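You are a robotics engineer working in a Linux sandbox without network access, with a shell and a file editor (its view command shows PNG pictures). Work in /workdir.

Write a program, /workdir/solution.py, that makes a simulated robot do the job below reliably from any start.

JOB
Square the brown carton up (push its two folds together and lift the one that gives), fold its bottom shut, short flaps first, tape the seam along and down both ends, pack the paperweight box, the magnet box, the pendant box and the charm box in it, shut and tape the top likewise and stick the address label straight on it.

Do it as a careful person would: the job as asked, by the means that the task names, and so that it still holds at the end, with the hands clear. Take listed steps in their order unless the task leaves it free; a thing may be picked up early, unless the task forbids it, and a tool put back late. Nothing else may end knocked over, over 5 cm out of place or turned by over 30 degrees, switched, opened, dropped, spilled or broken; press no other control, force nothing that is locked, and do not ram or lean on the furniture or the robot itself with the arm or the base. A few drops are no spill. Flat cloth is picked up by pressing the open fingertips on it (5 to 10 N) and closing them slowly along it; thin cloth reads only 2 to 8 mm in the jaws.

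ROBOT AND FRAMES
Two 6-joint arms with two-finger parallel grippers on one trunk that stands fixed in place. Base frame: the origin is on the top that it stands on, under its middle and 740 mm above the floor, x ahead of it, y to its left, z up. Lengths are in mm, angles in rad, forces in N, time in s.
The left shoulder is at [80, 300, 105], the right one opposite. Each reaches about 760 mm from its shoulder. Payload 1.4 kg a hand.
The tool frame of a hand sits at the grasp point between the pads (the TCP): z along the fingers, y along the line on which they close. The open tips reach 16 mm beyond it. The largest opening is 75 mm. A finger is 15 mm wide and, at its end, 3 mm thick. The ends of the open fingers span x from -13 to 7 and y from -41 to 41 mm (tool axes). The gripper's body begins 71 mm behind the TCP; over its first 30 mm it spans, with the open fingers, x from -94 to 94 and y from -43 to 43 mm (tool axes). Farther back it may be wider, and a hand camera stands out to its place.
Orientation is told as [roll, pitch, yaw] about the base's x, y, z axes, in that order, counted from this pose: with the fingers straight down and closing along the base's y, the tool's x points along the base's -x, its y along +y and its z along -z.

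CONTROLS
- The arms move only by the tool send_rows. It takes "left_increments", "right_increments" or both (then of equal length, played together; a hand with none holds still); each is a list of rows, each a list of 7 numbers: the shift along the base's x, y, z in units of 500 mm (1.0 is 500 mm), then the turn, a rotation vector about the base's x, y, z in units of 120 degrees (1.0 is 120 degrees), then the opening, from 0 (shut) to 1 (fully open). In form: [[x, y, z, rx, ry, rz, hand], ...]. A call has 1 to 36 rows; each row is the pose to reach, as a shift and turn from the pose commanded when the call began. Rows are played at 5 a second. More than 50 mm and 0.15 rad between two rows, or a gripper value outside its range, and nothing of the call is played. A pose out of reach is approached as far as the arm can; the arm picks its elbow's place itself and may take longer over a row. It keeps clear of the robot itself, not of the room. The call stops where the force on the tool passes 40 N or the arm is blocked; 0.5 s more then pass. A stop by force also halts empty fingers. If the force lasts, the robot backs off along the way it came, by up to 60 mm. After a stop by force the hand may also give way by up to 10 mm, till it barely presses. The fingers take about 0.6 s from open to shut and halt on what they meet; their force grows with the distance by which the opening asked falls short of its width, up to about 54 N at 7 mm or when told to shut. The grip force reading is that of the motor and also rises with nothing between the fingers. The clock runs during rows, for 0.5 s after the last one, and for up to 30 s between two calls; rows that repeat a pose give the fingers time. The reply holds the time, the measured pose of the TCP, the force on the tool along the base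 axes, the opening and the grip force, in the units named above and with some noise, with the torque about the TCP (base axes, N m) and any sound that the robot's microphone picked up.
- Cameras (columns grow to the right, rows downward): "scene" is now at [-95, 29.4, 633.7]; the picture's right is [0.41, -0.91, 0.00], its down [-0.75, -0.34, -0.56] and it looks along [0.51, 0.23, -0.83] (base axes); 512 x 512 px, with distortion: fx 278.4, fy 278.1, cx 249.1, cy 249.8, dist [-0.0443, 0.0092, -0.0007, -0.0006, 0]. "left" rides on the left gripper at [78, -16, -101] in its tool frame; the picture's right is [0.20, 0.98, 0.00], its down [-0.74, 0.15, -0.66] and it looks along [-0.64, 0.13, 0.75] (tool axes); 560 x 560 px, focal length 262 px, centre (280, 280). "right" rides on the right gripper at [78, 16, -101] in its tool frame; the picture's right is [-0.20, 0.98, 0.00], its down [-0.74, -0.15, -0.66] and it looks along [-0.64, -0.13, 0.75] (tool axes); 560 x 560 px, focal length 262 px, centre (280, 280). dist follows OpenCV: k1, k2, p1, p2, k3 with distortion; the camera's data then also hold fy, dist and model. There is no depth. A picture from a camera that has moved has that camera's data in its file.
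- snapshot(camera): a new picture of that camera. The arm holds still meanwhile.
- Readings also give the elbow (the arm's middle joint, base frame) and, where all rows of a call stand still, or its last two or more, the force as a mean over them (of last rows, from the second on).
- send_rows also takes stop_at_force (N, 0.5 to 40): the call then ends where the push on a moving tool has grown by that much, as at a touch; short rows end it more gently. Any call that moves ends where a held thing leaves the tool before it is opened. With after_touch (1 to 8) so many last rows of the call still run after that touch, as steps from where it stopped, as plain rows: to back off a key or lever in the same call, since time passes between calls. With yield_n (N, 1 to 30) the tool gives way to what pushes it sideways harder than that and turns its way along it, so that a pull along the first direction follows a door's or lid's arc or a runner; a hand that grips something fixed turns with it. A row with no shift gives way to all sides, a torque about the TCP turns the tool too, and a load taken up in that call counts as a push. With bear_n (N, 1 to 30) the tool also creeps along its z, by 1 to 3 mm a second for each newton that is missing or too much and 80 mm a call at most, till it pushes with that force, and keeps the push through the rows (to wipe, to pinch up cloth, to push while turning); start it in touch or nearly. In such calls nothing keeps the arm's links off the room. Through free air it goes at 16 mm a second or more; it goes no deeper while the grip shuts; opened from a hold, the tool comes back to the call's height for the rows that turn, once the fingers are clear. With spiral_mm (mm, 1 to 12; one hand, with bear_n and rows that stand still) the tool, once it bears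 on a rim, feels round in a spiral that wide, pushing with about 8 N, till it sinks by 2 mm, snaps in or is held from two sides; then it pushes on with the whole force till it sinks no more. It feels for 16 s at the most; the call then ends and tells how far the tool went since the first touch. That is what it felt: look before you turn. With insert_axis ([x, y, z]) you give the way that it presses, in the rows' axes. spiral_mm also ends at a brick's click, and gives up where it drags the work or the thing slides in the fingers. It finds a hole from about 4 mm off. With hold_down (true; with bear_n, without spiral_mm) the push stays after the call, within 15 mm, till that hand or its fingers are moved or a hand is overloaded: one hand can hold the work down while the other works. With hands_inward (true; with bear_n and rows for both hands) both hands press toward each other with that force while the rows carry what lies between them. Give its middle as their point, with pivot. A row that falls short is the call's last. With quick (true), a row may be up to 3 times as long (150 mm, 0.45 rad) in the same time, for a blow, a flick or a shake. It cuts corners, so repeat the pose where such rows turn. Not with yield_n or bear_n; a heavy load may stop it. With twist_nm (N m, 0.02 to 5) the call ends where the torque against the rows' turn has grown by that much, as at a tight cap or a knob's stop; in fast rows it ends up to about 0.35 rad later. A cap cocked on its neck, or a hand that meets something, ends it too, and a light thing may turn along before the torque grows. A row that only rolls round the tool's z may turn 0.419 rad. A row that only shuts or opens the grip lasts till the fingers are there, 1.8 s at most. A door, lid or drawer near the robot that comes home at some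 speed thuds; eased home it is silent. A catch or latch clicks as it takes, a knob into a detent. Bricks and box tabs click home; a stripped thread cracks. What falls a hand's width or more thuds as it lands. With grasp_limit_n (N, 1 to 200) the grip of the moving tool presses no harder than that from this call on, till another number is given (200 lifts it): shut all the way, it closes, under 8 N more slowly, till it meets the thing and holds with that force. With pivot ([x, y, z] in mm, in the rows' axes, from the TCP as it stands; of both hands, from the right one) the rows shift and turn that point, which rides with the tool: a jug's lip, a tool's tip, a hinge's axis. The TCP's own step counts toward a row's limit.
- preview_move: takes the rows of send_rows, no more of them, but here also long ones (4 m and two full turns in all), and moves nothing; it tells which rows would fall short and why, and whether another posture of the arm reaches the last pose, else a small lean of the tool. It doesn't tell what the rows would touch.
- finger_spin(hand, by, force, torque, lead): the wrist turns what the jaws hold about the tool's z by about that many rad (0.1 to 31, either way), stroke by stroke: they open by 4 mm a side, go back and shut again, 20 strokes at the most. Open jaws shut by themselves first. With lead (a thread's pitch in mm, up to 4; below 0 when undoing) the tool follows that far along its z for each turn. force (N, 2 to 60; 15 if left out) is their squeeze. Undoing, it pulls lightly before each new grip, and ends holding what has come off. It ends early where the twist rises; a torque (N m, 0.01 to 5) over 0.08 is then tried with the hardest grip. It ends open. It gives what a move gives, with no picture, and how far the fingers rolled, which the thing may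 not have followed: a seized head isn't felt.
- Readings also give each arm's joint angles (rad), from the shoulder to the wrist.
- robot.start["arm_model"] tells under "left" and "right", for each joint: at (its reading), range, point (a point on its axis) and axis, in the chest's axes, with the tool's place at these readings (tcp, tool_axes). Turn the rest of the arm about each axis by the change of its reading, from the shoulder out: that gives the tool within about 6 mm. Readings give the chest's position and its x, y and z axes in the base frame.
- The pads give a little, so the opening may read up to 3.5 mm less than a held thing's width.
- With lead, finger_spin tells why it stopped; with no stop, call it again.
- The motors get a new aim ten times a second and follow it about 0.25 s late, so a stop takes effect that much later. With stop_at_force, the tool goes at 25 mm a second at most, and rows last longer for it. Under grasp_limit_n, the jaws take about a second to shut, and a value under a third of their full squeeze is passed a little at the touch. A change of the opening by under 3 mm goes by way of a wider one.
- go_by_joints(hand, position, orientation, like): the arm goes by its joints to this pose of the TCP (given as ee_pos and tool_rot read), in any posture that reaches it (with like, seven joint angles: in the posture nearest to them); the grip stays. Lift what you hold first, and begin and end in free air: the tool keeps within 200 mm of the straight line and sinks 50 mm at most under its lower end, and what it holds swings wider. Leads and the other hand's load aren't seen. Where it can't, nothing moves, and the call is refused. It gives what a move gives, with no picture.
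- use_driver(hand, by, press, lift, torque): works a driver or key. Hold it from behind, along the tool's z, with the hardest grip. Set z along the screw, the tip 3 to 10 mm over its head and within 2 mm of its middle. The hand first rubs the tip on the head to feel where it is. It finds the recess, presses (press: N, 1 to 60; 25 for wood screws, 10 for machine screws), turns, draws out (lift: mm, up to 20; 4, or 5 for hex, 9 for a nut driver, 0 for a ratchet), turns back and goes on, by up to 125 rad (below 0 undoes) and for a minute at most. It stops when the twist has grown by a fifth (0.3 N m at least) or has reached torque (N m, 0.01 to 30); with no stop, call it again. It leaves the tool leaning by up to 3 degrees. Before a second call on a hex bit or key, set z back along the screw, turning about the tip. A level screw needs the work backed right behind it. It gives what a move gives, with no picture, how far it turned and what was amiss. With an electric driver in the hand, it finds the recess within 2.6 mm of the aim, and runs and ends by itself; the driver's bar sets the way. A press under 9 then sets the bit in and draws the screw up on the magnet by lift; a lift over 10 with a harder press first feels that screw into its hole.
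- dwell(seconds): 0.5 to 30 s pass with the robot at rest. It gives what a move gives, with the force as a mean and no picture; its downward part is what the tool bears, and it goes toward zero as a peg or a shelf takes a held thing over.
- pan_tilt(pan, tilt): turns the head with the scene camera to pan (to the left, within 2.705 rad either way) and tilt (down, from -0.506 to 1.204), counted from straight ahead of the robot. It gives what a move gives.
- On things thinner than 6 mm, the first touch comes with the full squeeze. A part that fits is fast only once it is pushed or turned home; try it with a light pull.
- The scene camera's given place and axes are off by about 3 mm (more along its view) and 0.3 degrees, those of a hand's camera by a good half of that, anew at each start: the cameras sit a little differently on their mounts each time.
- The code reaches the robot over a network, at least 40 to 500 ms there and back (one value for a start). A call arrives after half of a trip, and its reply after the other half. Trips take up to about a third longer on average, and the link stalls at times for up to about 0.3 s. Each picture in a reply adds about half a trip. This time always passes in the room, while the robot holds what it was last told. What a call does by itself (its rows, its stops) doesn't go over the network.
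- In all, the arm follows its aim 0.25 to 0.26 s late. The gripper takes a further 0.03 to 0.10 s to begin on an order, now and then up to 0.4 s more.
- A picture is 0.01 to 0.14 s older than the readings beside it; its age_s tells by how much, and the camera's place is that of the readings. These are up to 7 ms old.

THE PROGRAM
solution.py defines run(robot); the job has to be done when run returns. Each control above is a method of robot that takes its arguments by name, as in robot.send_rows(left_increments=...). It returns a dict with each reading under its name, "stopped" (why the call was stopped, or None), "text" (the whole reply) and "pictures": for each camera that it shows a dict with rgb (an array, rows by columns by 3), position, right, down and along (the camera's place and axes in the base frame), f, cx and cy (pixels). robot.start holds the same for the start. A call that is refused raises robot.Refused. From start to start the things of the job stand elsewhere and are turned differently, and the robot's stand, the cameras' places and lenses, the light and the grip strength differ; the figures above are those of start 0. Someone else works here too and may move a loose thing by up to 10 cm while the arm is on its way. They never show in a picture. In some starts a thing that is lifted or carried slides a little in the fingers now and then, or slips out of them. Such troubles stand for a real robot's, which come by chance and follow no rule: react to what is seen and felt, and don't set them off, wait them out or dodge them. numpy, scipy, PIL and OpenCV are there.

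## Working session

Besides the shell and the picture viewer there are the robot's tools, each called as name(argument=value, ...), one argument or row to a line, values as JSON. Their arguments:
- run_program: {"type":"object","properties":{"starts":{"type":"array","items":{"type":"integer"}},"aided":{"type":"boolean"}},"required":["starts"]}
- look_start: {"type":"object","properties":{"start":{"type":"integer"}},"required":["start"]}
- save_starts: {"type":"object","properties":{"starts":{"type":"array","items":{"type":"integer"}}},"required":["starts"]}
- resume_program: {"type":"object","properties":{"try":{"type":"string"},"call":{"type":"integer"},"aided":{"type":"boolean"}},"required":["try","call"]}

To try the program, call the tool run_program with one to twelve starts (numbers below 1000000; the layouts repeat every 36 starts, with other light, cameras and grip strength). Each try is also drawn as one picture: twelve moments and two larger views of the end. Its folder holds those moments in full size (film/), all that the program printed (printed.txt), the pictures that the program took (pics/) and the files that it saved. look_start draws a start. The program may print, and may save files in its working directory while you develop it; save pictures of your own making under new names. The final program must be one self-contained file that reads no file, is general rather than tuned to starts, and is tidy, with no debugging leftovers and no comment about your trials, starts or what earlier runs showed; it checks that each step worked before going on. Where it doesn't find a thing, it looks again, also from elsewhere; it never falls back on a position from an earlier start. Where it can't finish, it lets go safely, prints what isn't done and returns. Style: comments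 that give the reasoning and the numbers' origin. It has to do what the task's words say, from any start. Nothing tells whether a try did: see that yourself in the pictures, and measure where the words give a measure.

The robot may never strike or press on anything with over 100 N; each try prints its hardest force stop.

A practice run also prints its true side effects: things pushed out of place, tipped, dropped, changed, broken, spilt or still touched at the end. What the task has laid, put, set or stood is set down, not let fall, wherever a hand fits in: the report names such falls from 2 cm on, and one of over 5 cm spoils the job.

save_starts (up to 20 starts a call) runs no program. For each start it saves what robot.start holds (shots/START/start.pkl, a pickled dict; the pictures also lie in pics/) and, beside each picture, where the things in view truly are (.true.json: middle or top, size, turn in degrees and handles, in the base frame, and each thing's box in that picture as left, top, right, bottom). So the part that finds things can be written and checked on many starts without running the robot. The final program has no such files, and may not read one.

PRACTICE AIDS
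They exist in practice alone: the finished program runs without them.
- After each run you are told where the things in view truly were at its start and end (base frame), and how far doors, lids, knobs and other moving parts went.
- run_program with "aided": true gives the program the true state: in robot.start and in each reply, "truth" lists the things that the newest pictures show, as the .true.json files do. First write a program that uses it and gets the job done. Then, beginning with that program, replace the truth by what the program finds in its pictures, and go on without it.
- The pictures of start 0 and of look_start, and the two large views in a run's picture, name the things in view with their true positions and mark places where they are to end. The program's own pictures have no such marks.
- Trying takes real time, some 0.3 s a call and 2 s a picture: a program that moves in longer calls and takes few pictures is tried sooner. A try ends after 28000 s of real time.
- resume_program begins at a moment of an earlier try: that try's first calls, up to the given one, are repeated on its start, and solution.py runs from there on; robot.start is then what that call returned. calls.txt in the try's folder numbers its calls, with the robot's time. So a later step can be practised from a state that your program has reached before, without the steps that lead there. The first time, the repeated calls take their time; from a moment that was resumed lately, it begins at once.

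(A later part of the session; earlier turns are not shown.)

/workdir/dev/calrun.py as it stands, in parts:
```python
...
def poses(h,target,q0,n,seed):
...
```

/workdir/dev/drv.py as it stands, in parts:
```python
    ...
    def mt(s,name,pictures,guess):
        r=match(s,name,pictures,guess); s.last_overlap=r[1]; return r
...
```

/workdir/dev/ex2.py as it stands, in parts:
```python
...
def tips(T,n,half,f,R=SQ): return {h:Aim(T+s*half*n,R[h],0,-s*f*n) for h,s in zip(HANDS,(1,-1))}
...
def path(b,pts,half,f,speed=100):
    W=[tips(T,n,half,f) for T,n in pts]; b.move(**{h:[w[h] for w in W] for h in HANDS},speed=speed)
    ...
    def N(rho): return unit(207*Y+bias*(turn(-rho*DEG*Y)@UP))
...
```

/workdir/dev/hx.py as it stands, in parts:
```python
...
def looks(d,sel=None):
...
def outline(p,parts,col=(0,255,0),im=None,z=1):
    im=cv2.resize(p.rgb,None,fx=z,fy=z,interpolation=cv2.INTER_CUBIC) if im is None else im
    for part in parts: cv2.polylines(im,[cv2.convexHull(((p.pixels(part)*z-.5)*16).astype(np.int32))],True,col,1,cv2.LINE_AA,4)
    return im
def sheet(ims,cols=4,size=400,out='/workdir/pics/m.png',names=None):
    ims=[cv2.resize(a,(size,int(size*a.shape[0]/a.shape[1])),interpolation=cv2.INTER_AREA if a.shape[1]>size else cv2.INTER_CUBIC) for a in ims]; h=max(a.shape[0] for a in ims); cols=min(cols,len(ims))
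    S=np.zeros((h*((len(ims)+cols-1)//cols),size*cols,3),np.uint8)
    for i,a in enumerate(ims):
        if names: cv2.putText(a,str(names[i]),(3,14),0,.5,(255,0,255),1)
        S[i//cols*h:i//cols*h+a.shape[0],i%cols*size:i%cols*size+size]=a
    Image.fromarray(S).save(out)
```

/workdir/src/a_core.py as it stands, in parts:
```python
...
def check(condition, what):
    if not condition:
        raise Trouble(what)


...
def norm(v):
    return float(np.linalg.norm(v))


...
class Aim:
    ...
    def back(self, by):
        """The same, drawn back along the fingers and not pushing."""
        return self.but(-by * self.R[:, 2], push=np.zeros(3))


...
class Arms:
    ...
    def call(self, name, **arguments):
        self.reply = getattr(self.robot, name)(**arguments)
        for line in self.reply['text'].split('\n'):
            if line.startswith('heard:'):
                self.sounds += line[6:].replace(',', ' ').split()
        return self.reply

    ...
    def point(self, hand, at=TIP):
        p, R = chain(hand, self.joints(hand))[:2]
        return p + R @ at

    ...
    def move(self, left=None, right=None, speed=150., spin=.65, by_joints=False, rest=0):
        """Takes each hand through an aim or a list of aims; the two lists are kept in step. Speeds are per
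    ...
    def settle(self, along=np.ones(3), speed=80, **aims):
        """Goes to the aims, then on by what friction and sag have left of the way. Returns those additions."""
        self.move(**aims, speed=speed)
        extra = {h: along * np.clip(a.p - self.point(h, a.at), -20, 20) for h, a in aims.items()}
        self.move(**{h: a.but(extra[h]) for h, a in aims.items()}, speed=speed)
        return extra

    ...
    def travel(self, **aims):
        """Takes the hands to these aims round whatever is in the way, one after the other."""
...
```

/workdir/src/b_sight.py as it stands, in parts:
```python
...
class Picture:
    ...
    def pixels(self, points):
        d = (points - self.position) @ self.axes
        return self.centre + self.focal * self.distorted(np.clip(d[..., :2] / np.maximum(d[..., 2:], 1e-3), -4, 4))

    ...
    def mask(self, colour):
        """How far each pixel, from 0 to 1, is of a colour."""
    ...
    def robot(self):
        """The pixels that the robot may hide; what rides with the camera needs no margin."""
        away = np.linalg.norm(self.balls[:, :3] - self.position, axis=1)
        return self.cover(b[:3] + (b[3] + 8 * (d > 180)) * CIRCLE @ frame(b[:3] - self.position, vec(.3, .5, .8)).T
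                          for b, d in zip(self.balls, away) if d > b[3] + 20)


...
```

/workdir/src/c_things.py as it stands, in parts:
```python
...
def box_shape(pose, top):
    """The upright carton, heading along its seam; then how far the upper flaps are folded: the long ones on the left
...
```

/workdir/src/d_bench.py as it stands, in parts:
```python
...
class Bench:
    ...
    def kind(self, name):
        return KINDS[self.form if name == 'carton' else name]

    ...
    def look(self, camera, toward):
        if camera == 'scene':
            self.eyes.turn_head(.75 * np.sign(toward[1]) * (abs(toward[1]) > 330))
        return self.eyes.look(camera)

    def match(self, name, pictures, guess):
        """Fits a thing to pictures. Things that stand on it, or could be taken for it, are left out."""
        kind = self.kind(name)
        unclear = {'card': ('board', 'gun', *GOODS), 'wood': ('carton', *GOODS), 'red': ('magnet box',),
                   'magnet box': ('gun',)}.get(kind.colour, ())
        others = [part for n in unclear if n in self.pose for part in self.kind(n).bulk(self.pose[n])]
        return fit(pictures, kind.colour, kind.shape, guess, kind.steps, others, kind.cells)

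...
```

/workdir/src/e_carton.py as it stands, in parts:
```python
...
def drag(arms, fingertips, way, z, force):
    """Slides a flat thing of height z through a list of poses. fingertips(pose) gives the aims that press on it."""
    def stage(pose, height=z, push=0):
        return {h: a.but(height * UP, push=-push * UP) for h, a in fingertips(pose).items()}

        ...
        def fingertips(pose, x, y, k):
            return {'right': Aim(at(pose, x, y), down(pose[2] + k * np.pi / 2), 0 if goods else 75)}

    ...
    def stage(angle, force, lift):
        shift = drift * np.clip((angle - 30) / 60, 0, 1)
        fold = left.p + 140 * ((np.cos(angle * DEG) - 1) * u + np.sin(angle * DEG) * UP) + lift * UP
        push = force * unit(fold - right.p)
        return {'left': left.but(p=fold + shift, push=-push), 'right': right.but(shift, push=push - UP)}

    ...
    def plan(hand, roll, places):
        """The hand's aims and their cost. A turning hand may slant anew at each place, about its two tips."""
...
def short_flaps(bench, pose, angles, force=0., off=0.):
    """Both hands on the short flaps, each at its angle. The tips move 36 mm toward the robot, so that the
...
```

```bash
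cd /workdir; cat > dev/ed.py <<'E'
"""tiny exact-replace helper: from ed import *; R(file, old, new)"""
import glob
def R(f,old,new,n=1):
    p=glob.glob(f'/workdir/src/{f}*.py')[0] if len(f)==1 else f; s=open(p).read()
    assert s.count(old)==n,(f,s.count(old),old); open(p,'w').write(s.replace(old,new))
E
python3 - <<'E'
import sys; sys.path.insert(0,'/workdir/dev')
from ed import *
R('b',"""def fit(pictures, colour, shape, guess, steps, others=(), cells=(12, 5, 2)):
    \"\"\"The numbers for which shape(numbers), a list of convex parts, best covers a colour, and the share of overlap.
    Each of steps moves the outline by about 1 mm. The robot and the other parts given may hide some of it.\"\"\"""",
"""def fit(pictures, colour, shape, guess, steps, others=(), cells=(12, 5, 2), trust=0):
    \"\"\"The numbers for which shape(numbers), a list of convex parts, best covers a colour, and the share of overlap.
    Each of steps moves the outline by about 1 mm. The robot and the other parts given may hide some of it; where
    they hide nearly all, the share tends to trust.\"\"\"""")
R('b',"return x, both / (either + 10)","return x, (both + 40 * trust) / (either + 10 + 30 * trust)")
R('d',"def match(self, name, pictures, guess):","def match(self, name, pictures, guess, trust=0):")
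R('d',"kind.steps, others, kind.cells)","kind.steps, others, kind.cells, trust)")
R('d',"""    def box(self):""","""    def confirm(self, names, *cameras, within=15):
        \"\"\"A last look before things are touched, with the hands staying where they are: someone may have moved them.\"\"\"
        pictures = [self.look(c, self.pose[names[0]]) for c in ('scene', *cameras)]
        for name in names:
            pose, overlap = self.match(name, pictures, self.pose[name], trust=1)
            moved = norm((pose - self.pose[name])[:3] / self.kind(name).steps[:3])
            check(moved < within and overlap > self.kind(name).least - .1, f'the {name} has moved')

    def box(self):""")
R('e','''def drag(arms, fingertips, way, z, force):
    """Slides a flat thing of height z through a list of poses. fingertips(pose) gives the aims that press on it."""
''','''def drag(bench, names, fingertips, way, z, force):
    """Slides a flat thing of height z through a list of poses. fingertips(pose) gives the aims that press on it."""
    arms = bench.arms

''')
R('e',"""    arms.settle(LEVEL, **stage(way[0], z + 55))
""","""    arms.settle(LEVEL, **stage(way[0], z + 55))
    bench.confirm(names, *fingertips(way[0]))
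""")
R('e',"drag(arms, lambda pose: fingertips(pose, *spot)","drag(bench, ['board', *goods], lambda pose: fingertips(pose, *spot)")
R('e',"drag(arms, lambda pose: {h:","drag(bench, ['carton'], lambda pose: {h:")
R('e',"""    extra = arms.settle(LEVEL, **{h: a.but(20 * UP) for h, a in tips.items()})
""","""    extra = arms.settle(LEVEL, **{h: a.but(20 * UP) for h, a in tips.items()})
    bench.confirm(['carton'], within=10)
""")
R('e',"""    # The right finger, 2 mm over the table, slides the carton till its other fold is between the left jaws.
    arms.move(left=left.but(push=-2 * UP), right=right.but(7 * UP))
    arms.move(right=right.but(10 * u + 4 * UP), speed=40)
    arms.move(right=right.but(50 * u + (6 + right.p[2] - arms.point('right')[2]) * UP), speed=50)
""","""    # The right finger, just brushing the table, slides the carton till its other fold is between the left jaws.
    arms.move(left=left.but(push=-2 * UP), right=[right.but(5 * UP), right.but(10 * u + UP), right.but(34 * u, push=3 * u - .3 * UP)], speed=50)
""")
R('e',"""    arms.settle(**stage(0, out=14))
""","""    arms.settle(**stage(0, out=14))
    bench.confirm(['carton'])
""")
R('e',"""    arms.move(**{h: a.back(50).but(40 * UP) for h, a in stage(8, 0, 32, 12).items()})
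""","")
R('e',"""(end[0] + over, end[1], np.pi / 2, 0, 0, 0))
""","""(end[0] + over, end[1], np.pi / 2, 0, 0, 0))
    bench.arms.travel(**PARK)
""")
R('e',"""(*end[:2], 0, 0, 0, 0))
""","""(*end[:2], 0, 0, 0, 0))
    bench.arms.travel(**PARK)
""")
R('e',"""    arms.travel(**short_flaps(bench, pose, 0, off=24))
""","""    arms.travel(**short_flaps(bench, pose, 0, off=24))
    bench.confirm(['carton'])
""")
R('/workdir/dev/drv.py',"""    def mt(s,name,pictures,guess):
        r=match(s,name,pictures,guess); s.last_overlap=r[1]; return r""","""    def mt(s,name,pictures,guess,trust=0):
        r=match(s,name,pictures,guess,trust); s.last_overlap=r[1]
        if trust: print(f'{s.arms.robot.n} CONFIRM',name,fmt(r[0]),f'ov {r[1]:.2f} was',fmt(guess))
        return r""")
R('/workdir/dev/plan.py',"b.see=lambda name,*c:b.pose[name]","b.see=lambda name,*c,**k:b.pose[name]; b.confirm=lambda *a,**k:None")
R('/workdir/dev/drv.py',"print('FAILED',traceback.format_exc()[-700:])","print('FAILED',failure())")
R('/workdir/dev/drv.py',"print('FAILED',traceback.format_exc()[-500:])","print('FAILED',failure())")
R('/workdir/dev/drv.py',"def fmt(p)","""def failure():
    e=sys.exc_info()[1]; return ' '.join(f'{x.name}:{x.lineno}' for x in traceback.extract_tb(e.__traceback__) if '/src/' in x.filename)+f' {type(e).__name__}: {e}'+('' if isinstance(e,Trouble) else traceback.format_exc()[-600:])
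def fmt(p)""")
E
cat > dev/lg.sh <<'E'
#!/bin/bash
# lg.sh RUN START [FROMSTEP] [TOSTEP] : log section
f=$(ls -d /workdir/runs/$(printf %03d $1)_start$2)/log.txt
awk -v a=${3:-0} -v b=${4:-99} '/^==== STEP/{s=$3} s>=a&&s<=b' $f | cut -c1-${W:-200}
E
cat > dev/sm.sh <<'E'
#!/bin/bash
# sm.sh RUN : one summary per start
for d in $(ls -d /workdir/runs/$(printf %03d $1)_start* | sort -t t -k3 -n); do echo "## $(basename $d) $(grep CHECKPOINT $d/log.txt | awk '{printf "%s:%s ",$4,$(NF-4)}')"; grep -E "FAILED|^END|>>" $d/log.txt | grep -v -E "heard: (rip|snap)" | cut -c1-${W:-220}; done
E
chmod +x dev/*.sh
```

```text
(no output)
```

run_program(
  starts=[1,13,2],
  aided=true,
)

```text
start 1: the program ran to its end; ended at 228 s after 175 calls; force stops 0; side effects: order goods was pushed out of place; picture: runs/082_start1/film.png
truly, at the start (base frame, mm): paperweight box middle [243.0, -108.0, 28.0], turned -104.0 degrees; brown carton inside top [307.0, 225.0, 74.0], turned 119.0 degrees; magnet box middle [214.0, -203.0, 28.0], turned -112.0 degrees; pendant box middle [339.0, -136.0, 28.0], turned -109.0 degrees; charm box middle [310.0, -232.0, 28.0], turned -101.0 degrees; address label middle [277.0, 712.0, 75.0], turned 128.0 degrees; brown carton front bottom flap middle [344.0, 245.0, 2.0], turned to 0.0 degrees (shut 90.0, open 0.0); brown carton left bottom flap middle [355.0, 217.0, 8.0], turned to 0.0 degrees (shut 90.0, open 0.0); brown carton back bottom flap middle [277.0, 368.0, 11.0], turned to 0.0 degrees (shut 90.0, open 0.0); brown carton left wall middle [283.0, 178.0, 8.0], turned to 2.0 degrees (shut 90.0, open 0.0); goods board middle [277.0, -170.0, 4.0], turned -107.0 degrees; brown carton back wall middle [201.0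, 327.0, 11.0], turned to 178.0 degrees (shut 90.0, open 0.0); brown carton left top flap middle [210.0, 138.0, 8.0], turned to 0.0 degrees (shut 90.0, open 0.0); brown carton front top flap middle [192.0, 163.0, 2.0], turned to 0.0 degrees (shut 90.0, open 0.0); red tape gun middle [254.0, 518.0, 29.0], turned -178.0 degrees; brown carton back top flap middle [125.0, 285.0, 11.0], turned to 0.0 degrees (shut 90.0, open 0.0)
truly, at the end (base frame, mm): brown carton middle [375.0, -36.0, 122.0], turned 86.0 degrees; paperweight box middle [284.0, -228.0, 28.0], turned -104.0 degrees; brown carton inside top [303.0, -31.0, 166.0], turned 86.0 degrees; magnet box middle [255.0, -323.0, 28.0], turned -112.0 degrees; pendant box middle [380.0, -257.0, 28.0], turned -109.0 degrees; charm box middle [350.0, -353.0, 28.0], turned -101.0 degrees; brown carton left bottom flap middle [299.0, -98.0, 184.0], turned to 64.1 degrees (shut 90.0, open 0.0); brown carton right bottom flap middle [307.0, 38.0, 176.0], turned to 78.2 degrees (shut 90.0, open 0.0); brown carton back bottom flap middle [232.0, -21.0, 208.0], turned to 0.5 degrees (shut 90.0, open 0.0); brown carton left wall middle [296.0, -130.0, 122.0], turned to 88.0 degrees (shut 90.0, open 0.0); brown carton right wall middle [310.0, 73.0, 122.0], turned to 88.0 degrees (shut 90.0, open 0.0); brown carton front bottom flap middle [376.0, -36.0, 208.0], turned to -1.3 degrees (shut 90.0, open 0.0); brown carton back wall middle [232.0, -21.0, 122.0], turned to 92.0 degrees (shut 90.0, open 0.0); brown carton left top flap middle [296.0, -130.0, 39.0], turned to 1.2 degrees (shut 90.0, open 0.0); brown carton right top flap middle [311.0, 73.0, 39.0], turned to -0.0 degrees (shut 90.0, open 0.0); brown carton back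 top flap middle [233.0, -22.0, 35.0], turned to 1.2 degrees (shut 90.0, open 0.0)
truly, parts that move: brown carton front bottom flap turns from 90 (shut) to 0 (open) degrees: 0 at the start, -5 to 6.9 on the way, -1.3 at the end; brown carton left bottom flap turns from 90 (shut) to 0 (open) degrees: 0 at the start, 0 to 120.9 on the way, 64.1 at the end; brown carton back bottom flap turns from 90 (shut) to 0 (open) degrees: 0 at the start, 0 to 0.6 on the way, 0.5 at the end; brown carton left wall turns from 90 (shut) to 0 (open) degrees: 2 at the start, 2 to 135 on the way, 88 at the end; brown carton back wall turns from 90 (shut) to 0 (open) degrees: 178 at the start, 45 to 178 on the way, 92 at the end; brown carton left top flap turns from 90 (shut) to 0 (open) degrees: 0 at the start, 0 to 6.8 on the way, 1.2 at the end; brown carton front top flap turns from 90 (shut) to 0 (open) degrees: 0 at the start, 0 to 1.1 on the way, 1.1 at the end; brown carton back top flap turns from 90 (shut) to 0 (open) degrees: 0 at the start, -3 to 1.2 on the way, 1.2 at the end

start 13: the program ran to its end; ended at 247 s after 152 calls; force stops 0; side effects: none; picture: runs/082_start13/film.png
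truly, at the start (base frame, mm): brown carton middle [247.0, -187.0, 2.0], turned 98.0 degrees; paperweight box middle [182.0, -502.0, 28.0], turned -129.0 degrees; brown carton inside top [292.0, -181.0, 74.0], turned 98.0 degrees; magnet box middle [115.0, -576.0, 28.0], turned -137.0 degrees; pendant box middle [257.0, -568.0, 28.0], turned -134.0 degrees; charm box middle [190.0, -643.0, 28.0], turned -126.0 degrees; address label middle [277.0, 312.0, 75.0], turned 121.0 degrees; brown carton left bottom flap middle [333.0, -205.0, 8.0], turned to 0.0 degrees (shut 90.0, open 0.0); label feeder middle [254.0, 299.0, 38.0], turned 121.0 degrees; brown carton front bottom flap middle [333.0, -175.0, 2.0], turned to 0.0 degrees (shut 90.0, open 0.0); brown carton left wall middle [252.0, -217.0, 8.0], turned to 2.0 degrees (shut 90.0, open 0.0); brown carton left top flap middle [170.0, -229.0, 8.0], turned to 0.0 degrees (shut 90.0, open 0.0); brown carton front top flap middle [162.0, -199.0, 2.0], turned to 0.0 degrees (shut 90.0, open 0.0); red tape gun middle [208.0, 115.0, 29.0], turned -175.0 degrees; brown carton back bottom flap middle [313.0, -37.0, 11.0], turned to 0.0 degrees (shut 90.0, open 0.0); brown carton back wall middle [228.0, -49.0, 11.0], turned to 178.0 degrees (shut 90.0, open 0.0)
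truly, at the end (base frame, mm): brown carton middle [357.0, -2.0, 122.0], turned 161.0 degrees; paperweight box middle [182.0, -502.0, 28.0], turned -129.0 degrees; brown carton inside top [333.0, -70.0, 166.0], turned 161.0 degrees; pendant box middle [257.0, -568.0, 28.0], turned -134.0 degrees; charm box middle [190.0, -643.0, 28.0], turned -126.0 degrees; address label middle [277.0, 312.0, 75.0], turned 121.0 degrees; brown carton back bottom flap middle [250.0, -97.0, 208.0], turned to 0.2 degrees (shut 90.0, open 0.0); brown carton front bottom flap middle [357.0, -1.0, 208.0], turned to -1.1 degrees (shut 90.0, open 0.0); brown carton left bottom flap middle [398.0, -83.0, 204.0], turned to 1.3 degrees (shut 90.0, open 0.0); brown carton right bottom flap middle [208.0, -15.0, 204.0], turned to 0.2 degrees (shut 90.0, open 0.0); brown carton back wall middle [250.0, -97.0, 122.0], turned to 120.1 degrees (shut 90.0, open 0.0); brown carton left wall middle [399.0, -84.0, 122.0], turned to 59.9 degrees (shut 90.0, open 0.0); brown carton right wall middle [208.0, -15.0, 122.0], turned to 59.9 degrees (shut 90.0, open 0.0); brown carton back top flap middle [250.0, -97.0, 35.0], turned to -0.3 degrees (shut 90.0, open 0.0); brown carton left top flap middle [398.0, -83.0, 39.0], turned to 1.1 degrees (shut 90.0, open 0.0); label feeder middle [254.0, 299.0, 38.0], turned 121.0 degrees
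truly, parts that move: brown carton left bottom flap turns from 90 (shut) to 0 (open) degrees: 0 at the start, 0 to 2.6 on the way, 1.3 at the end; brown carton front bottom flap turns from 90 (shut) to 0 (open) degrees: 0 at the start, -3.6 to 0.7 on the way, -1.1 at the end; brown carton left wall turns from 90 (shut) to 0 (open) degrees: 2 at the start, 2 to 135 on the way, 59.9 at the end; brown carton left top flap turns from 90 (shut) to 0 (open) degrees: 0 at the start, 0 to 6.1 on the way, 1.1 at the end; brown carton front top flap turns from 90 (shut) to 0 (open) degrees: 0 at the start, -0.4 to 0.1 on the way, -0.4 at the end; brown carton back bottom flap turns from 90 (shut) to 0 (open) degrees: 0 at the start, -1.1 to 3.4 on the way, 0.2 at the end; brown carton back wall turns from 90 (shut) to 0 (open) degrees: 178 at the start, 45 to 178 on the way, 120.1 at the end; brown carton back top flap turns from 90 (shut) to 0 (open) degrees: 0 at the start, -0.5 to 0.8 on the way, -0.3 at the end

start 2: the program ran to its end; ended at 178 s after 140 calls; force stops 0; side effects: order goods was pushed out of place; picture: runs/082_start2/film.png
truly, at the start (base frame, mm): paperweight box middle [362.0, -132.0, 28.0], turned 105.0 degrees; brown carton inside top [346.0, 175.0, 74.0], turned 94.0 degrees; magnet box middle [340.0, -35.0, 28.0], turned 97.0 degrees; pendant box middle [264.0, -154.0, 28.0], turned 100.0 degrees; charm box middle [242.0, -56.0, 28.0], turned 108.0 degrees; address label middle [319.0, 660.0, 75.0], turned 121.0 degrees; brown carton back bottom flap middle [378.0, 317.0, 11.0], turned to 0.0 degrees (shut 90.0, open 0.0); brown carton back wall middle [292.0, 312.0, 11.0], turned to 178.0 degrees (shut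 90.0, open 0.0); brown carton front bottom flap middle [388.0, 178.0, 2.0], turned to 0.0 degrees (shut 90.0, open 0.0); brown carton left bottom flap middle [386.0, 147.0, 8.0], turned to 0.0 degrees (shut 90.0, open 0.0); brown carton left wall middle [303.0, 142.0, 8.0], turned to 2.0 degrees (shut 90.0, open 0.0); brown carton back top flap middle [206.0, 306.0, 11.0], turned to 0.0 degrees (shut 90.0, open 0.0); goods board middle [302.0, -94.0, 4.0], turned 102.0 degrees; brown carton front top flap middle [215.0, 166.0, 2.0], turned to 0.0 degrees (shut 90.0, open 0.0); brown carton left top flap middle [221.0, 136.0, 8.0], turned to 0.0 degrees (shut 90.0, open 0.0); red tape gun middle [224.0, 468.0, 29.0], turned -176.0 degrees
truly, at the end (base frame, mm): brown carton middle [291.0, -5.0, 2.0], turned 94.0 degrees; paperweight box middle [382.0, -371.0, 28.0], turned 109.0 degrees; brown carton inside top [335.0, -2.0, 74.0], turned 94.0 degrees; magnet box middle [355.0, -275.0, 28.0], turned 101.0 degrees; pendant box middle [286.0, -398.0, 28.0], turned 104.0 degrees; charm box middle [259.0, -302.0, 28.0], turned 112.0 degrees; address label middle [319.0, 660.0, 75.0], turned 121.0 degrees; goods board middle [321.0, -337.0, 4.0], turned 106.0 degrees; brown carton back wall middle [280.0, 134.0, 11.0], turned to 178.0 degrees (shut 90.0, open 0.0); brown carton left wall middle [293.0, -35.0, 8.0], turned to 2.0 degrees (shut 90.0, open 0.0); brown carton back top flap middle [194.0, 128.0, 11.0], turned to 0.1 degrees (shut 90.0, open 0.0); brown carton left top flap middle [211.0, -42.0, 8.0], turned to 0.3 degrees (shut 90.0, open 0.0); brown carton back bottom flap middle [366.0, 141.0, 10.0], turned to 0.5 degrees (shut 90.0, open 0.0); brown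 carton left bottom flap middle [375.0, -29.0, 8.0], turned to 0.0 degrees (shut 90.0, open 0.0); brown carton front top flap middle [204.0, -12.0, 2.0], turned to 0.0 degrees (shut 90.0, open 0.0); brown carton front bottom flap middle [377.0, 1.0, 2.0], turned to 0.0 degrees (shut 90.0, open 0.0)
truly, parts that move: brown carton back bottom flap turns from 90 (shut) to 0 (open) degrees: 0 at the start, 0 to 0.6 on the way, 0.5 at the end; brown carton back wall turns from 90 (shut) to 0 (open) degrees: 178 at the start, 178 to 178 on the way, 178 at the end; brown carton front bottom flap turns from 90 (shut) to 0 (open) degrees: 0 at the start, 0 to 0 on the way, 0 at the end; brown carton left bottom flap turns from 90 (shut) to 0 (open) degrees: 0 at the start, 0 to 0 on the way, 0 at the end; brown carton left wall turns from 90 (shut) to 0 (open) degrees: 2 at the start, 2 to 2 on the way, 2 at the end; brown carton back top flap turns from 90 (shut) to 0 (open) degrees: 0 at the start, 0 to 0.1 on the way, 0.1 at the end; brown carton front top flap turns from 90 (shut) to 0 (open) degrees: 0 at the start, 0 to 0 on the way, 0 at the end; brown carton left top flap turns from 90 (shut) to 0 (open) degrees: 0 at the start, 0 to 0.5 on the way, 0.3 at the end
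```

```bash
cd /workdir; dev/sm.sh 82
```

```text
## 082_start1 1:74 2:99 3:129 4:148 5:162 
FAILED fold_short_flaps:333 check:22 Trouble: a short flap has not gone down
END [303. -29. 122.] a=-94 ez=[   0.   -0. -100.] th=88 lb=64 rb=78
## 082_start2 1:74 2:102 3:119 
FAILED square_up:167 check:22 Trouble: the carton has not stayed open
END [285.  65.   7.] a=-86 ez=[-100.   -8.   -0.] th=2 
## 082_start13 1:66 2:89 3:106 4:125 5:139 
FAILED fold_short_flaps:333 check:22 Trouble: a short flap has not gone down
END [304. -50. 122.] a=-19 ez=[   0.   -0. -100.] th=60 
```

```bash
cd /workdir; dev/lg.sh 82 1 4; dev/lg.sh 82 2 3; dev/lg.sh 82 13 3
```

```text
==== STEP 4 standing it bottom up
tumble [('left', 195, 27, 0, -27), ('left', 195, 27, 0, -47), ('left', 210, 39, 0, -27), ('left', 210, 40, 0, -47), ('right', 195, 239, 0, -27)]
149 187s tumble:221 L [319 188 112] off[3 1 1] 1d F[0 1 1] g40
150 188s tumble:221 R [328 -83 100] off[3 -4 2] 1d F[1 -1 1] g0
151 189s tumble:222 L [318 175 112] off[1 2 3] 1d F[-0 3 2] g40 R [326 -68 101] off[2 -2 3] 1d F[-1 -1 0] g0
152 190s tumble:222 L [316 172 110] off[1 2 2] 1d F[0 1 1] g40 R [324 -65 98] off[2 -2 3] 1d F[2 -1 2] g0
153 CONFIRM carton [321.  38.] [92. 82.] ov 0.97 was [321.  38.] [92. 83.]
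154 191s tumble:224 L [319 161 111] off[2 2 2] 1d F[2 4 -2] g40 R [320 -54 100] off[-3 -3 1] 1d F[-3 -5 -0] g0
155 192s tumble:226 L [314 159 112] off[-3 -2 3] 1d F[0 2 -0] g40 R [320 -53 102] off[-4 1 3] 1d F[-1 -5 -1] g0
156 198s tumble:229 L [267 78 143] off[-2 -1 -2] 0d F[-2 3 -2] g40 R [276 -129 153] off[-4 4 7] 2d F[3 -6 1] g0
157 200s tumble:231 L [272 77 124] off[3 -2 6] 1d F[0 4 2] g40 R [274 -130 123] off[-5 3 5] 2d F[-1 -6 1] g0
158 201s tumble:232 L [269 107 128] off[1 -2 -4] 1d F[-3 -3 -2] g40 R [278 -162 130] off[-3 1 -2] 0d F[-1 2 -2] g0
159 205s stand_on_top_flaps:247 L [331 419 228] off[1 -1 -2] 1d F[-0 1 -4] g40
160 207s stand_on_top_flaps:247 R [331 -417 230] off[1 3 0] 1d F[-3 2 -4] g0
161 SEE stand_on_top_flaps:248 carton [309. -32.] [87. 15.  7.  3.] ov 0.96 | true [304. -31. 122.] a=-93 ez=[   0.   -0. -100.] th=89 
CHECKPOINT before step 5 folding the short bottom flaps call 162 t 208.7 cpu 21
==== STEP 5 folding the short bottom flaps
163 211s fold_short_flaps:321 L [301 103 222] off[-0 4 -2] 1d F[-3 2 -3] g0
164 213s fold_short_flaps:321 R [290 -162 220] off[3 -2 -4] 6d F[1 -1 0] g0
165 CONFIRM carton [309. -32.] [87. 16.  7.  3.] ov 0.96 was [309. -32.] [87. 15.  7.  3.]
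166 217s fold_short_flaps:323 L [296 23 171] off[19 -10 29] 8d F[2 -2 13] g0 R [294 -84 169] off[24 9 27] 9d F[0 1 14] g0
167 218s fold_short_flaps:327 L [288 56 134] off[10 -6 9] 10d F[0 -2 2] g0
168 220s fold_short_flaps:329 L [276 37 137] off[-1 4 -5] 2d F[3 -4 3] g0
169 222s fold_short_flaps:327 R [294 -109 152] off[26 12 27] 15d F[0 1 13] g0
170 224s fold_short_flaps:329 R [290 -91 153] off[21 2 11] 7d F[-1 0 7] g0
171 226s fold_short_flaps:330 L [292 73 226] off[1 -1 -6] 1d F[-1 -0 -3] g0 R [279 -137 228] off[0 -2 -4] 4d F[-0 1 -1] g0
172 227s fold_short_flaps:331 L [290 122 280] off[-0 -2 -2] 17d F[-1 -1 1] g0 R [279 -186 277] off[-0 -1 -5] 23d F[-1 1 -2] g0
FAILED fold_short_flaps:333 check:22 Trouble: a short flap has not gone down
END [303. -29. 122.] a=-94 ez=[   0.   -0. -100.] th=88 lb=64 rb=78
==== STEP 3 squaring the carton up
120 152s open_carton:108 L [281 267 62] off[0 1 -1] 1d F[2 0 1] g6
121 155s open_carton:108 R [295 -101  61] off[0 -0 -1] 1d F[2 1 2] g0
122 156s open_carton:109 L [282 268 25] off[1 1 2] 1d F[0 -0 1] g6 R [296 -101  24] off[2 -0 2] 1d F[0 0 2] g0
123 157s open_carton:109 L [280 267 24] off[0 2 1] 1d F[1 1 1] g6 R [295 -101  23] off[2 -1 1] 1d F[1 0 0] g0
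124 CONFIRM carton [286.  85.] [92.] ov 0.96 was [288.  83.] [92.]
125 158s open_carton:111 L [281 268  3] off[2 2 0] 1d F[1 4 4] g6 R [288 -103  -1] off[-5 -3 -3] 1d F[-0 -2 6] g0
126 160s open_carton:116 L [281 271  3] off[-0 3 -0] 1d F[-3 2 5] g5 R [289 -76  4] off[2 -7 5] 1d F[-3 -13  8] g0
127 161s open_carton:117 R [289 -77  3] off[0 -1 5] 0d F[-3 -5 8] g0
128 162s open_carton:132 L [279 269  4] off[-2 -2 1] 1d F[-1 8 -0] g5 R [289 -75  5] off[-0 2 2] 1d F[-1 -11 -0] g0
129 163s open_carton:134 L [278 268 24] off[-3 -3 -4] 1d F[0 10 -1] g5 R [289 -75  6] off[-0 2 2] 1d F[2 -10  0] g0
130 164s open_carton:134 L [268 238 48] off[-13 -33 20] 10d F[1 0 -1] g6 R [276 -45 27] off[-12 31 24] 10d F[0 1 -2] g0
131 165s open_carton:137 L [267 221 93] off[-15 -31 16] 11d F[2 2 -2] g6 R [284 -38 42] off[-5 38 39] 13d F[-1 0 -1] g0
132 167s open_carton:139 L [281 126 141] off[-6 -4 -6] 3d F[0 1 0] g6 R [295 -55 30] off[6 22 26] 8d F[2 1 -2] g0
133 168s set_creases:156 L [276 110 120] off[-8  6 -14] 3d F[-2 2 -3] g30
134 171s set_creases:158 R [293 -207 112] off[-1 -0 -2] 1d F[-3 2 -3] g0
135 173s set_creases:159 L [280 36 82] off[-6  7 -11] 2d F[-1 2 -2] g30
136 177s set_creases:160 L [266 172 202] off[0 0 -3] 1d F[-2 -0 -2] g30
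137 SEE square_up:167 carton [289. 135.] [ 96. 192.] ov 0.96 | true [285.  65.   7.] a=-86 ez=[-100.   -8.   -0.] th=2 
FAILED square_up:167 check:22 Trouble: the carton has not stayed open
END [285.  65.   7.] a=-86 ez=[-100.   -8.   -0.] th=2 
==== STEP 3 squaring the carton up
107 171s open_carton:108 L [282 82 62] off[0 -0 -1] 1d F[1 -1 1] g6
108 173s open_carton:108 R [289 -285  61] off[1 -1 -1] 1d F[2 -1 0] g0
109 175s open_carton:109 L [284 82 26] off[1 -0 3] 1d F[1 1 2] g6 R [288 -286  25] off[0 -1 3] 1d F[0 -0 1] g0
110 176s open_carton:109 L [283 83 26] off[2 -0 3] 0d F[1 -0 2] g6 R [288 -285  23] off[0 -2 1] 1d F[0 0 1] g0
111 CONFIRM carton [ 285. -102.] [91.] ov 0.97 was [ 285. -101.] [91.]
112 177s open_carton:111 L [277 86  0] off[-3 3 -3] 1d F[-3 -0 2] g6 R [288 -287  1] off[0 -4 -1] 1d F[-0 1 2] g0
113 179s open_carton:116 L [277 87  0] off[-1 1 -0] 1d F[1 1 4] g5 R [292 -259  2] off[4 -6 1] 1d F[1 -6 2] g0
114 180s open_carton:117 R [291 -260  -1] off[-1 -1 -2] 1d F[-2 1 2] g0
115 181s open_carton:132 L [277 84  2] off[-0 -3 2] 0d F[1 8 0] g5 R [290 -258  -0] off[-1 2 1] 0d F[-1 -7 2] g0
116 183s open_carton:134 L [274 84 22] off[-3 -2 -3] 1d F[0 8 -3] g6 R [287 -256  0] off[-4 4 2] 1d F[0 -8 -0] g0
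117 183s open_carton:134 L [274 83 26] off[-3 -3 0] 1d F[-2 12 0] g5 R [286 -254  1] off[-5 6 2] 2d F[1 -13 -1] g0
118 185s open_carton:137 L [276 60 79] off[-1 -7 5] 3d F[0 10 2] g6 R [285 -254  1] off[-5 6 2] 2d F[0 -10  1] g0
119 186s open_carton:139 L [274 35 138] off[-5 -0 -7] 1d F[-3 4 -0] g6 R [288 -162  7] off[-2 9 9] 4d F[1 -2 -2] g0
120 188s set_creases:156 L [286 16 126] off[-4 6 -9] 2d F[-2 4 2] g30
121 190s set_creases:158 R [290 -300 106] off[-3 2 -2] 0d F[-2 3 -2] g0
122 193s set_creases:159 L [290 -66 94] off[0 0 2] 1d F[-2 3 2] g30
123 196s set_creases:160 L [274 77 199] off[0 -0 -5] 1d F[-1 -0 -2] g30
124 SEE square_up:167 carton [290. -90.] [89. 80.] ov 0.97 | true [288. -76.  73.] a=-91 ez=[-100.    1.   -0.] th=80 
CHECKPOINT before step 4 standing it bottom up call 125 t 198.1 cpu 21
==== STEP 4 standing it bottom up
tumble [('right', 195, 48, 0, -30), ('left', 210, 51, 0, -30), ('left', 210, 52, 0, -50), ('right', 195, 134, 0, -50), ('left', 150, 171, 0, -50)]
126 202s tumble:221 R [291 -209  96] off[3 -3 -1] 1d F[0 -2 1] g40
127 203s tumble:221 L [294 61 115] off[1 0 4] 1d F[1 -1 1] g0
128 204s tumble:222 L [293 47 114] off[-0 1 5] 1d F[1 1 0] g0 R [290 -194  98] off[1 -2 0] 0d F[1 -2 -2] g40
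129 205s tumble:222 L [293 46 110] off[0 1 5] 1d F[1 0 2] g0 R [289 -192  99] off[1 -2 1] 0d F[1 -3 -1] g40
130 CONFIRM carton [290. -89.] [89. 80.] ov 0.97 was [290. -90.] [89. 80.]
131 207s tumble:224 L [288 34 108] off[-5 2 -1] 1d F[-2 3 -1] g0 R [289 -180 101] off[-0 -1 3] 1d F[-1 -4 0] g40
132 208s tumble:226 L [288 33 109] off[-5 -1 -0] 1d F[-3 5 -1] g0 R [287 -179 102] off[-2 1 3] 1d F[1 -3 -1] g40
133 214s tumble:229 L [269 72 151] off[-1 -3 5] 2d F[2 6 0] g0 R [276 -135 147] off[-3 1 2] 1d F[-3 -1 -2] g40
134 216s tumble:231 L [265 72 123] off[-4 -2 6] 2d F[-1 6 1] g0 R [280 -135 121] off[0 3 4] 2d F[-1 -5 -1] g40
135 217s tumble:232 L [266 105 127] off[-2 -0 -6] 1d F[0 -2 -2] g0 R [281 -167 130] off[0 1 -2] 5d F[1 0 -0] g40
136 220s stand_on_top_flaps:247 L [330 417 229] off[0 -3 -1] 0d F[-3 -2 -4] g0
137 224s stand_on_top_flaps:247 R [329 -417 224] off[-1 3 -6] 2d F[1 1 -2] g40
138 SEE stand_on_top_flaps:248 carton [305. -25.] [93.  6.  5.  1.] ov 0.95 | true [299. -29. 122.] a=-85 ez=[  -0.   -0. -100.] th=83 
CHECKPOINT before step 5 folding the short bottom flaps call 139 t 225.6 cpu 24
==== STEP 5 folding the short bottom flaps
140 228s fold_short_flaps:321 L [283 107 224] off[-1 4 -0] 1d F[1 0 -0] g0
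141 230s fold_short_flaps:321 R [297 -159 222] off[0 -4 -2] 9d F[-3 -1 -4] g0
142 CONFIRM carton [305. -25.] [93.  5.  5.  1.] ov 0.95 was [305. -25.] [93.  6.  5.  1.]
143 234s fold_short_flaps:323 L [265 36 162] off[-1 -0 20] 2d F[1 -0 13] g0 R [276 -92 151] off[3 -1 9] 2d F[2 1 9] g0
144 236s fold_short_flaps:327 L [271 59 155] off[7 -5 30] 13d F[2 0 16] g0
145 238s fold_short_flaps:329 L [266 39 152] off[-0 3 10] 1d F[2 -1 10] g0
146 240s fold_short_flaps:327 R [289 -120 157] off[15 -2 32] 11d F[3 -3 19] g0
147 242s fold_short_flaps:329 R [277 -90 151] off[5 0 9] 2d F[-1 1 6] g0
148 244s fold_short_flaps:330 L [277 77 225] off[1 -0 -7] 2d F[-1 -1 -3] g0 R [288 -131 228] off[1 -0 -5] 7d F[0 1 -1] g0
149 246s fold_short_flaps:331 L [277 126 278] off[1 -1 -4] 14d F[0 -0 -1] g0 R [288 -181 278] off[1 -1 -4] 26d F[-3 2 -4] g0
FAILED fold_short_flaps:333 check:22 Trouble: a short flap has not gone down
END [304. -50. 122.] a=-19 ez=[   0.   -0. -100.] th=60 
```

```bash
cd /workdir; cat > dev/v.py <<'E'
"""v.py RUN START call[,call..] [crop] : pictures of those calls with the fitted/true outlines"""
import sys; sys.path.insert(0,'/workdir/dev')
from drv import *
def get(run,start,calls):
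    d=f'/workdir/runs/{int(run):03d}_start{start}'; L=looks(d,lambda m:m['n'] in calls); return L
def crop(p,parts,im,z,pad=25):
    u=p.pixels(np.vstack(parts))*z; a=np.maximum(u.min(0)-pad*z,0).astype(int); b=(u.max(0)+pad*z).astype(int); s=max(b-a); return im[a[1]:a[1]+s,a[0]:a[0]+s].copy()
if __name__=='__main__':
    run,start,calls=sys.argv[1:4]; L=get(run,start,[int(c) for c in calls.split(',')])
    ims=[p.rgb if p.camera!='scene' or len(sys.argv)>4 else p.rgb[90:400,95:405].copy() for p in L]
    sheet(ims,cols=3,size=500,names=[f'{p.n} {p.camera}' for p in L])
E
python3 - <<'E'
import sys; sys.path.insert(0,'/workdir/dev')
from v import *
ims=[]
for s,c,seen,true in ((1,161,(309,-32,87,15,7,3),(304,-31,87,0,0,0)),(13,138,(305,-25,93,6,5,1),(299,-29,95,0,0,0))):
    p=get(82,s,[c])[0]; f=lambda q:box_shape(np.r_[q[:2],np.array(q[2:])*DEG],ON_FLAPS)
    im=outline(p,f(true),(0,255,0),z=4); ims.append(crop(p,f(true),im,4))
    m=cv2.resize((p.mask('card')*255).astype(np.uint8),None,fx=4,fy=4,interpolation=cv2.INTER_NEAREST); m=np.dstack([m]*3); m=outline(p,f(true),(0,255,0),m,4); m=outline(p,f(seen),(255,0,0),m,4); ims.append(crop(p,f(true),m,4))
sheet(ims,2,600)
E
```

```text
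(no output)
```

View /workdir/pics/m.png

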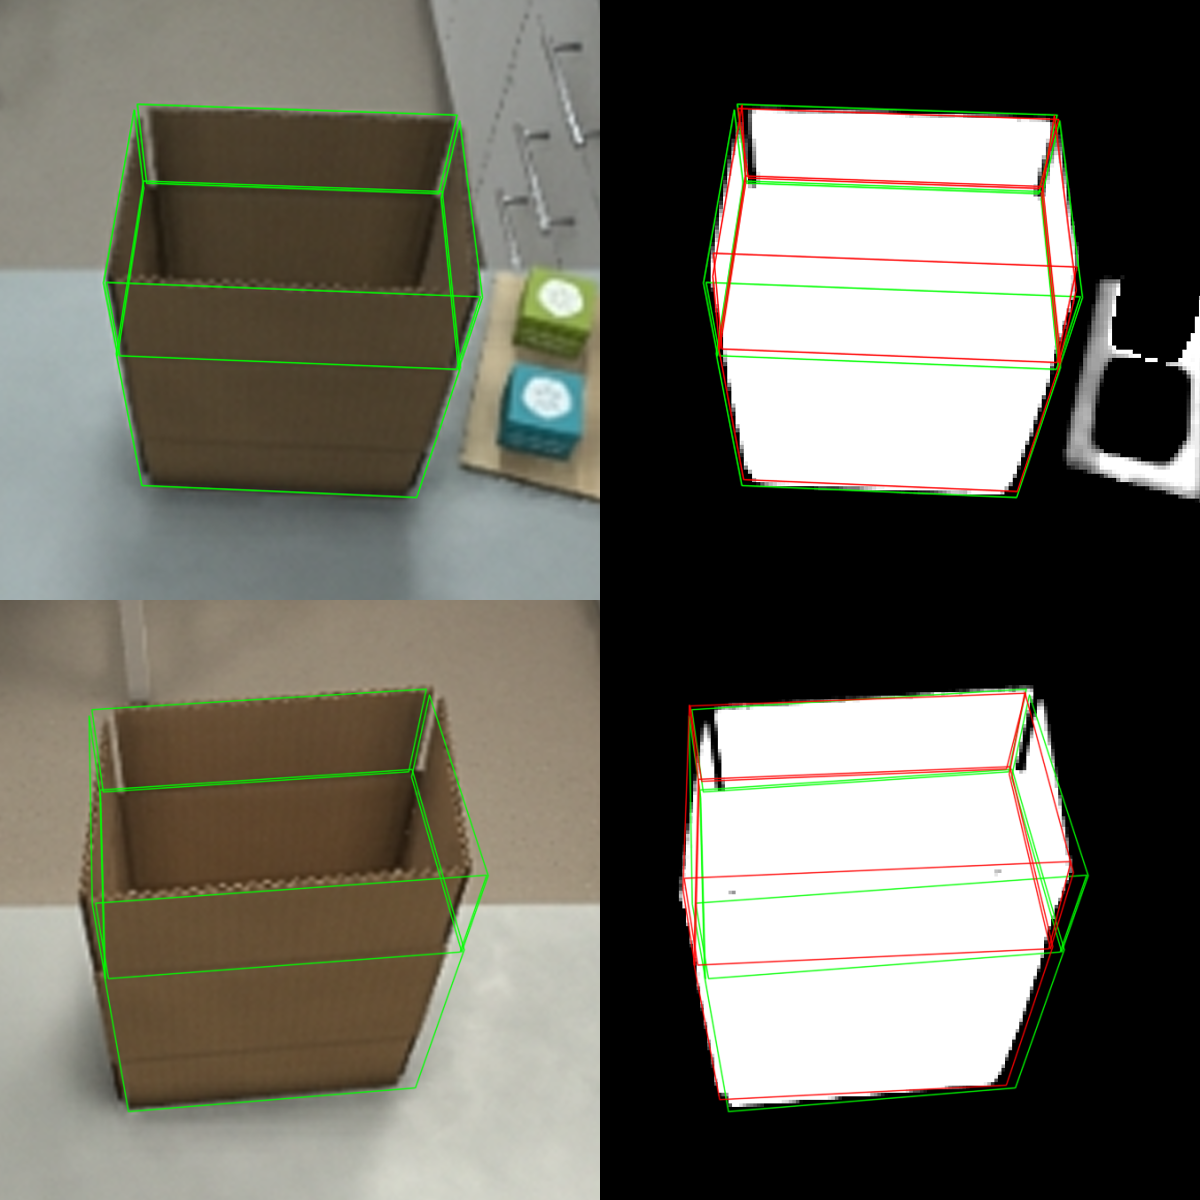

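```bash
cd /workdir; ls runs/082_start13/film; python3 - <<'E'
import sys; sys.path.insert(0,'/workdir/dev')
from v import *
ims=[];N=[]
for s in (13,1):
    L=looks(f'/workdir/runs/082_start{s}')[-4:]
    for p in L[:1]+L[1:2]+L[2:3]: ims.append(p.rgb if p.camera!='scene' else p.rgb[90:400,95:405].copy()); N.append(f'{s} {p.n} {p.camera}')
sheet(ims,3,480,names=N)
E
grep -n "def shorts" -A22 dev/ex3.py | cut -c1-220
```

```text
00_0s.png
01_13s.png
02_25s.png
03_50s.png
04_80s.png
05_111s.png
06_130s.png
07_148s.png
08_166s.png
09_196s.png
10_224s.png
11_247s.png
```

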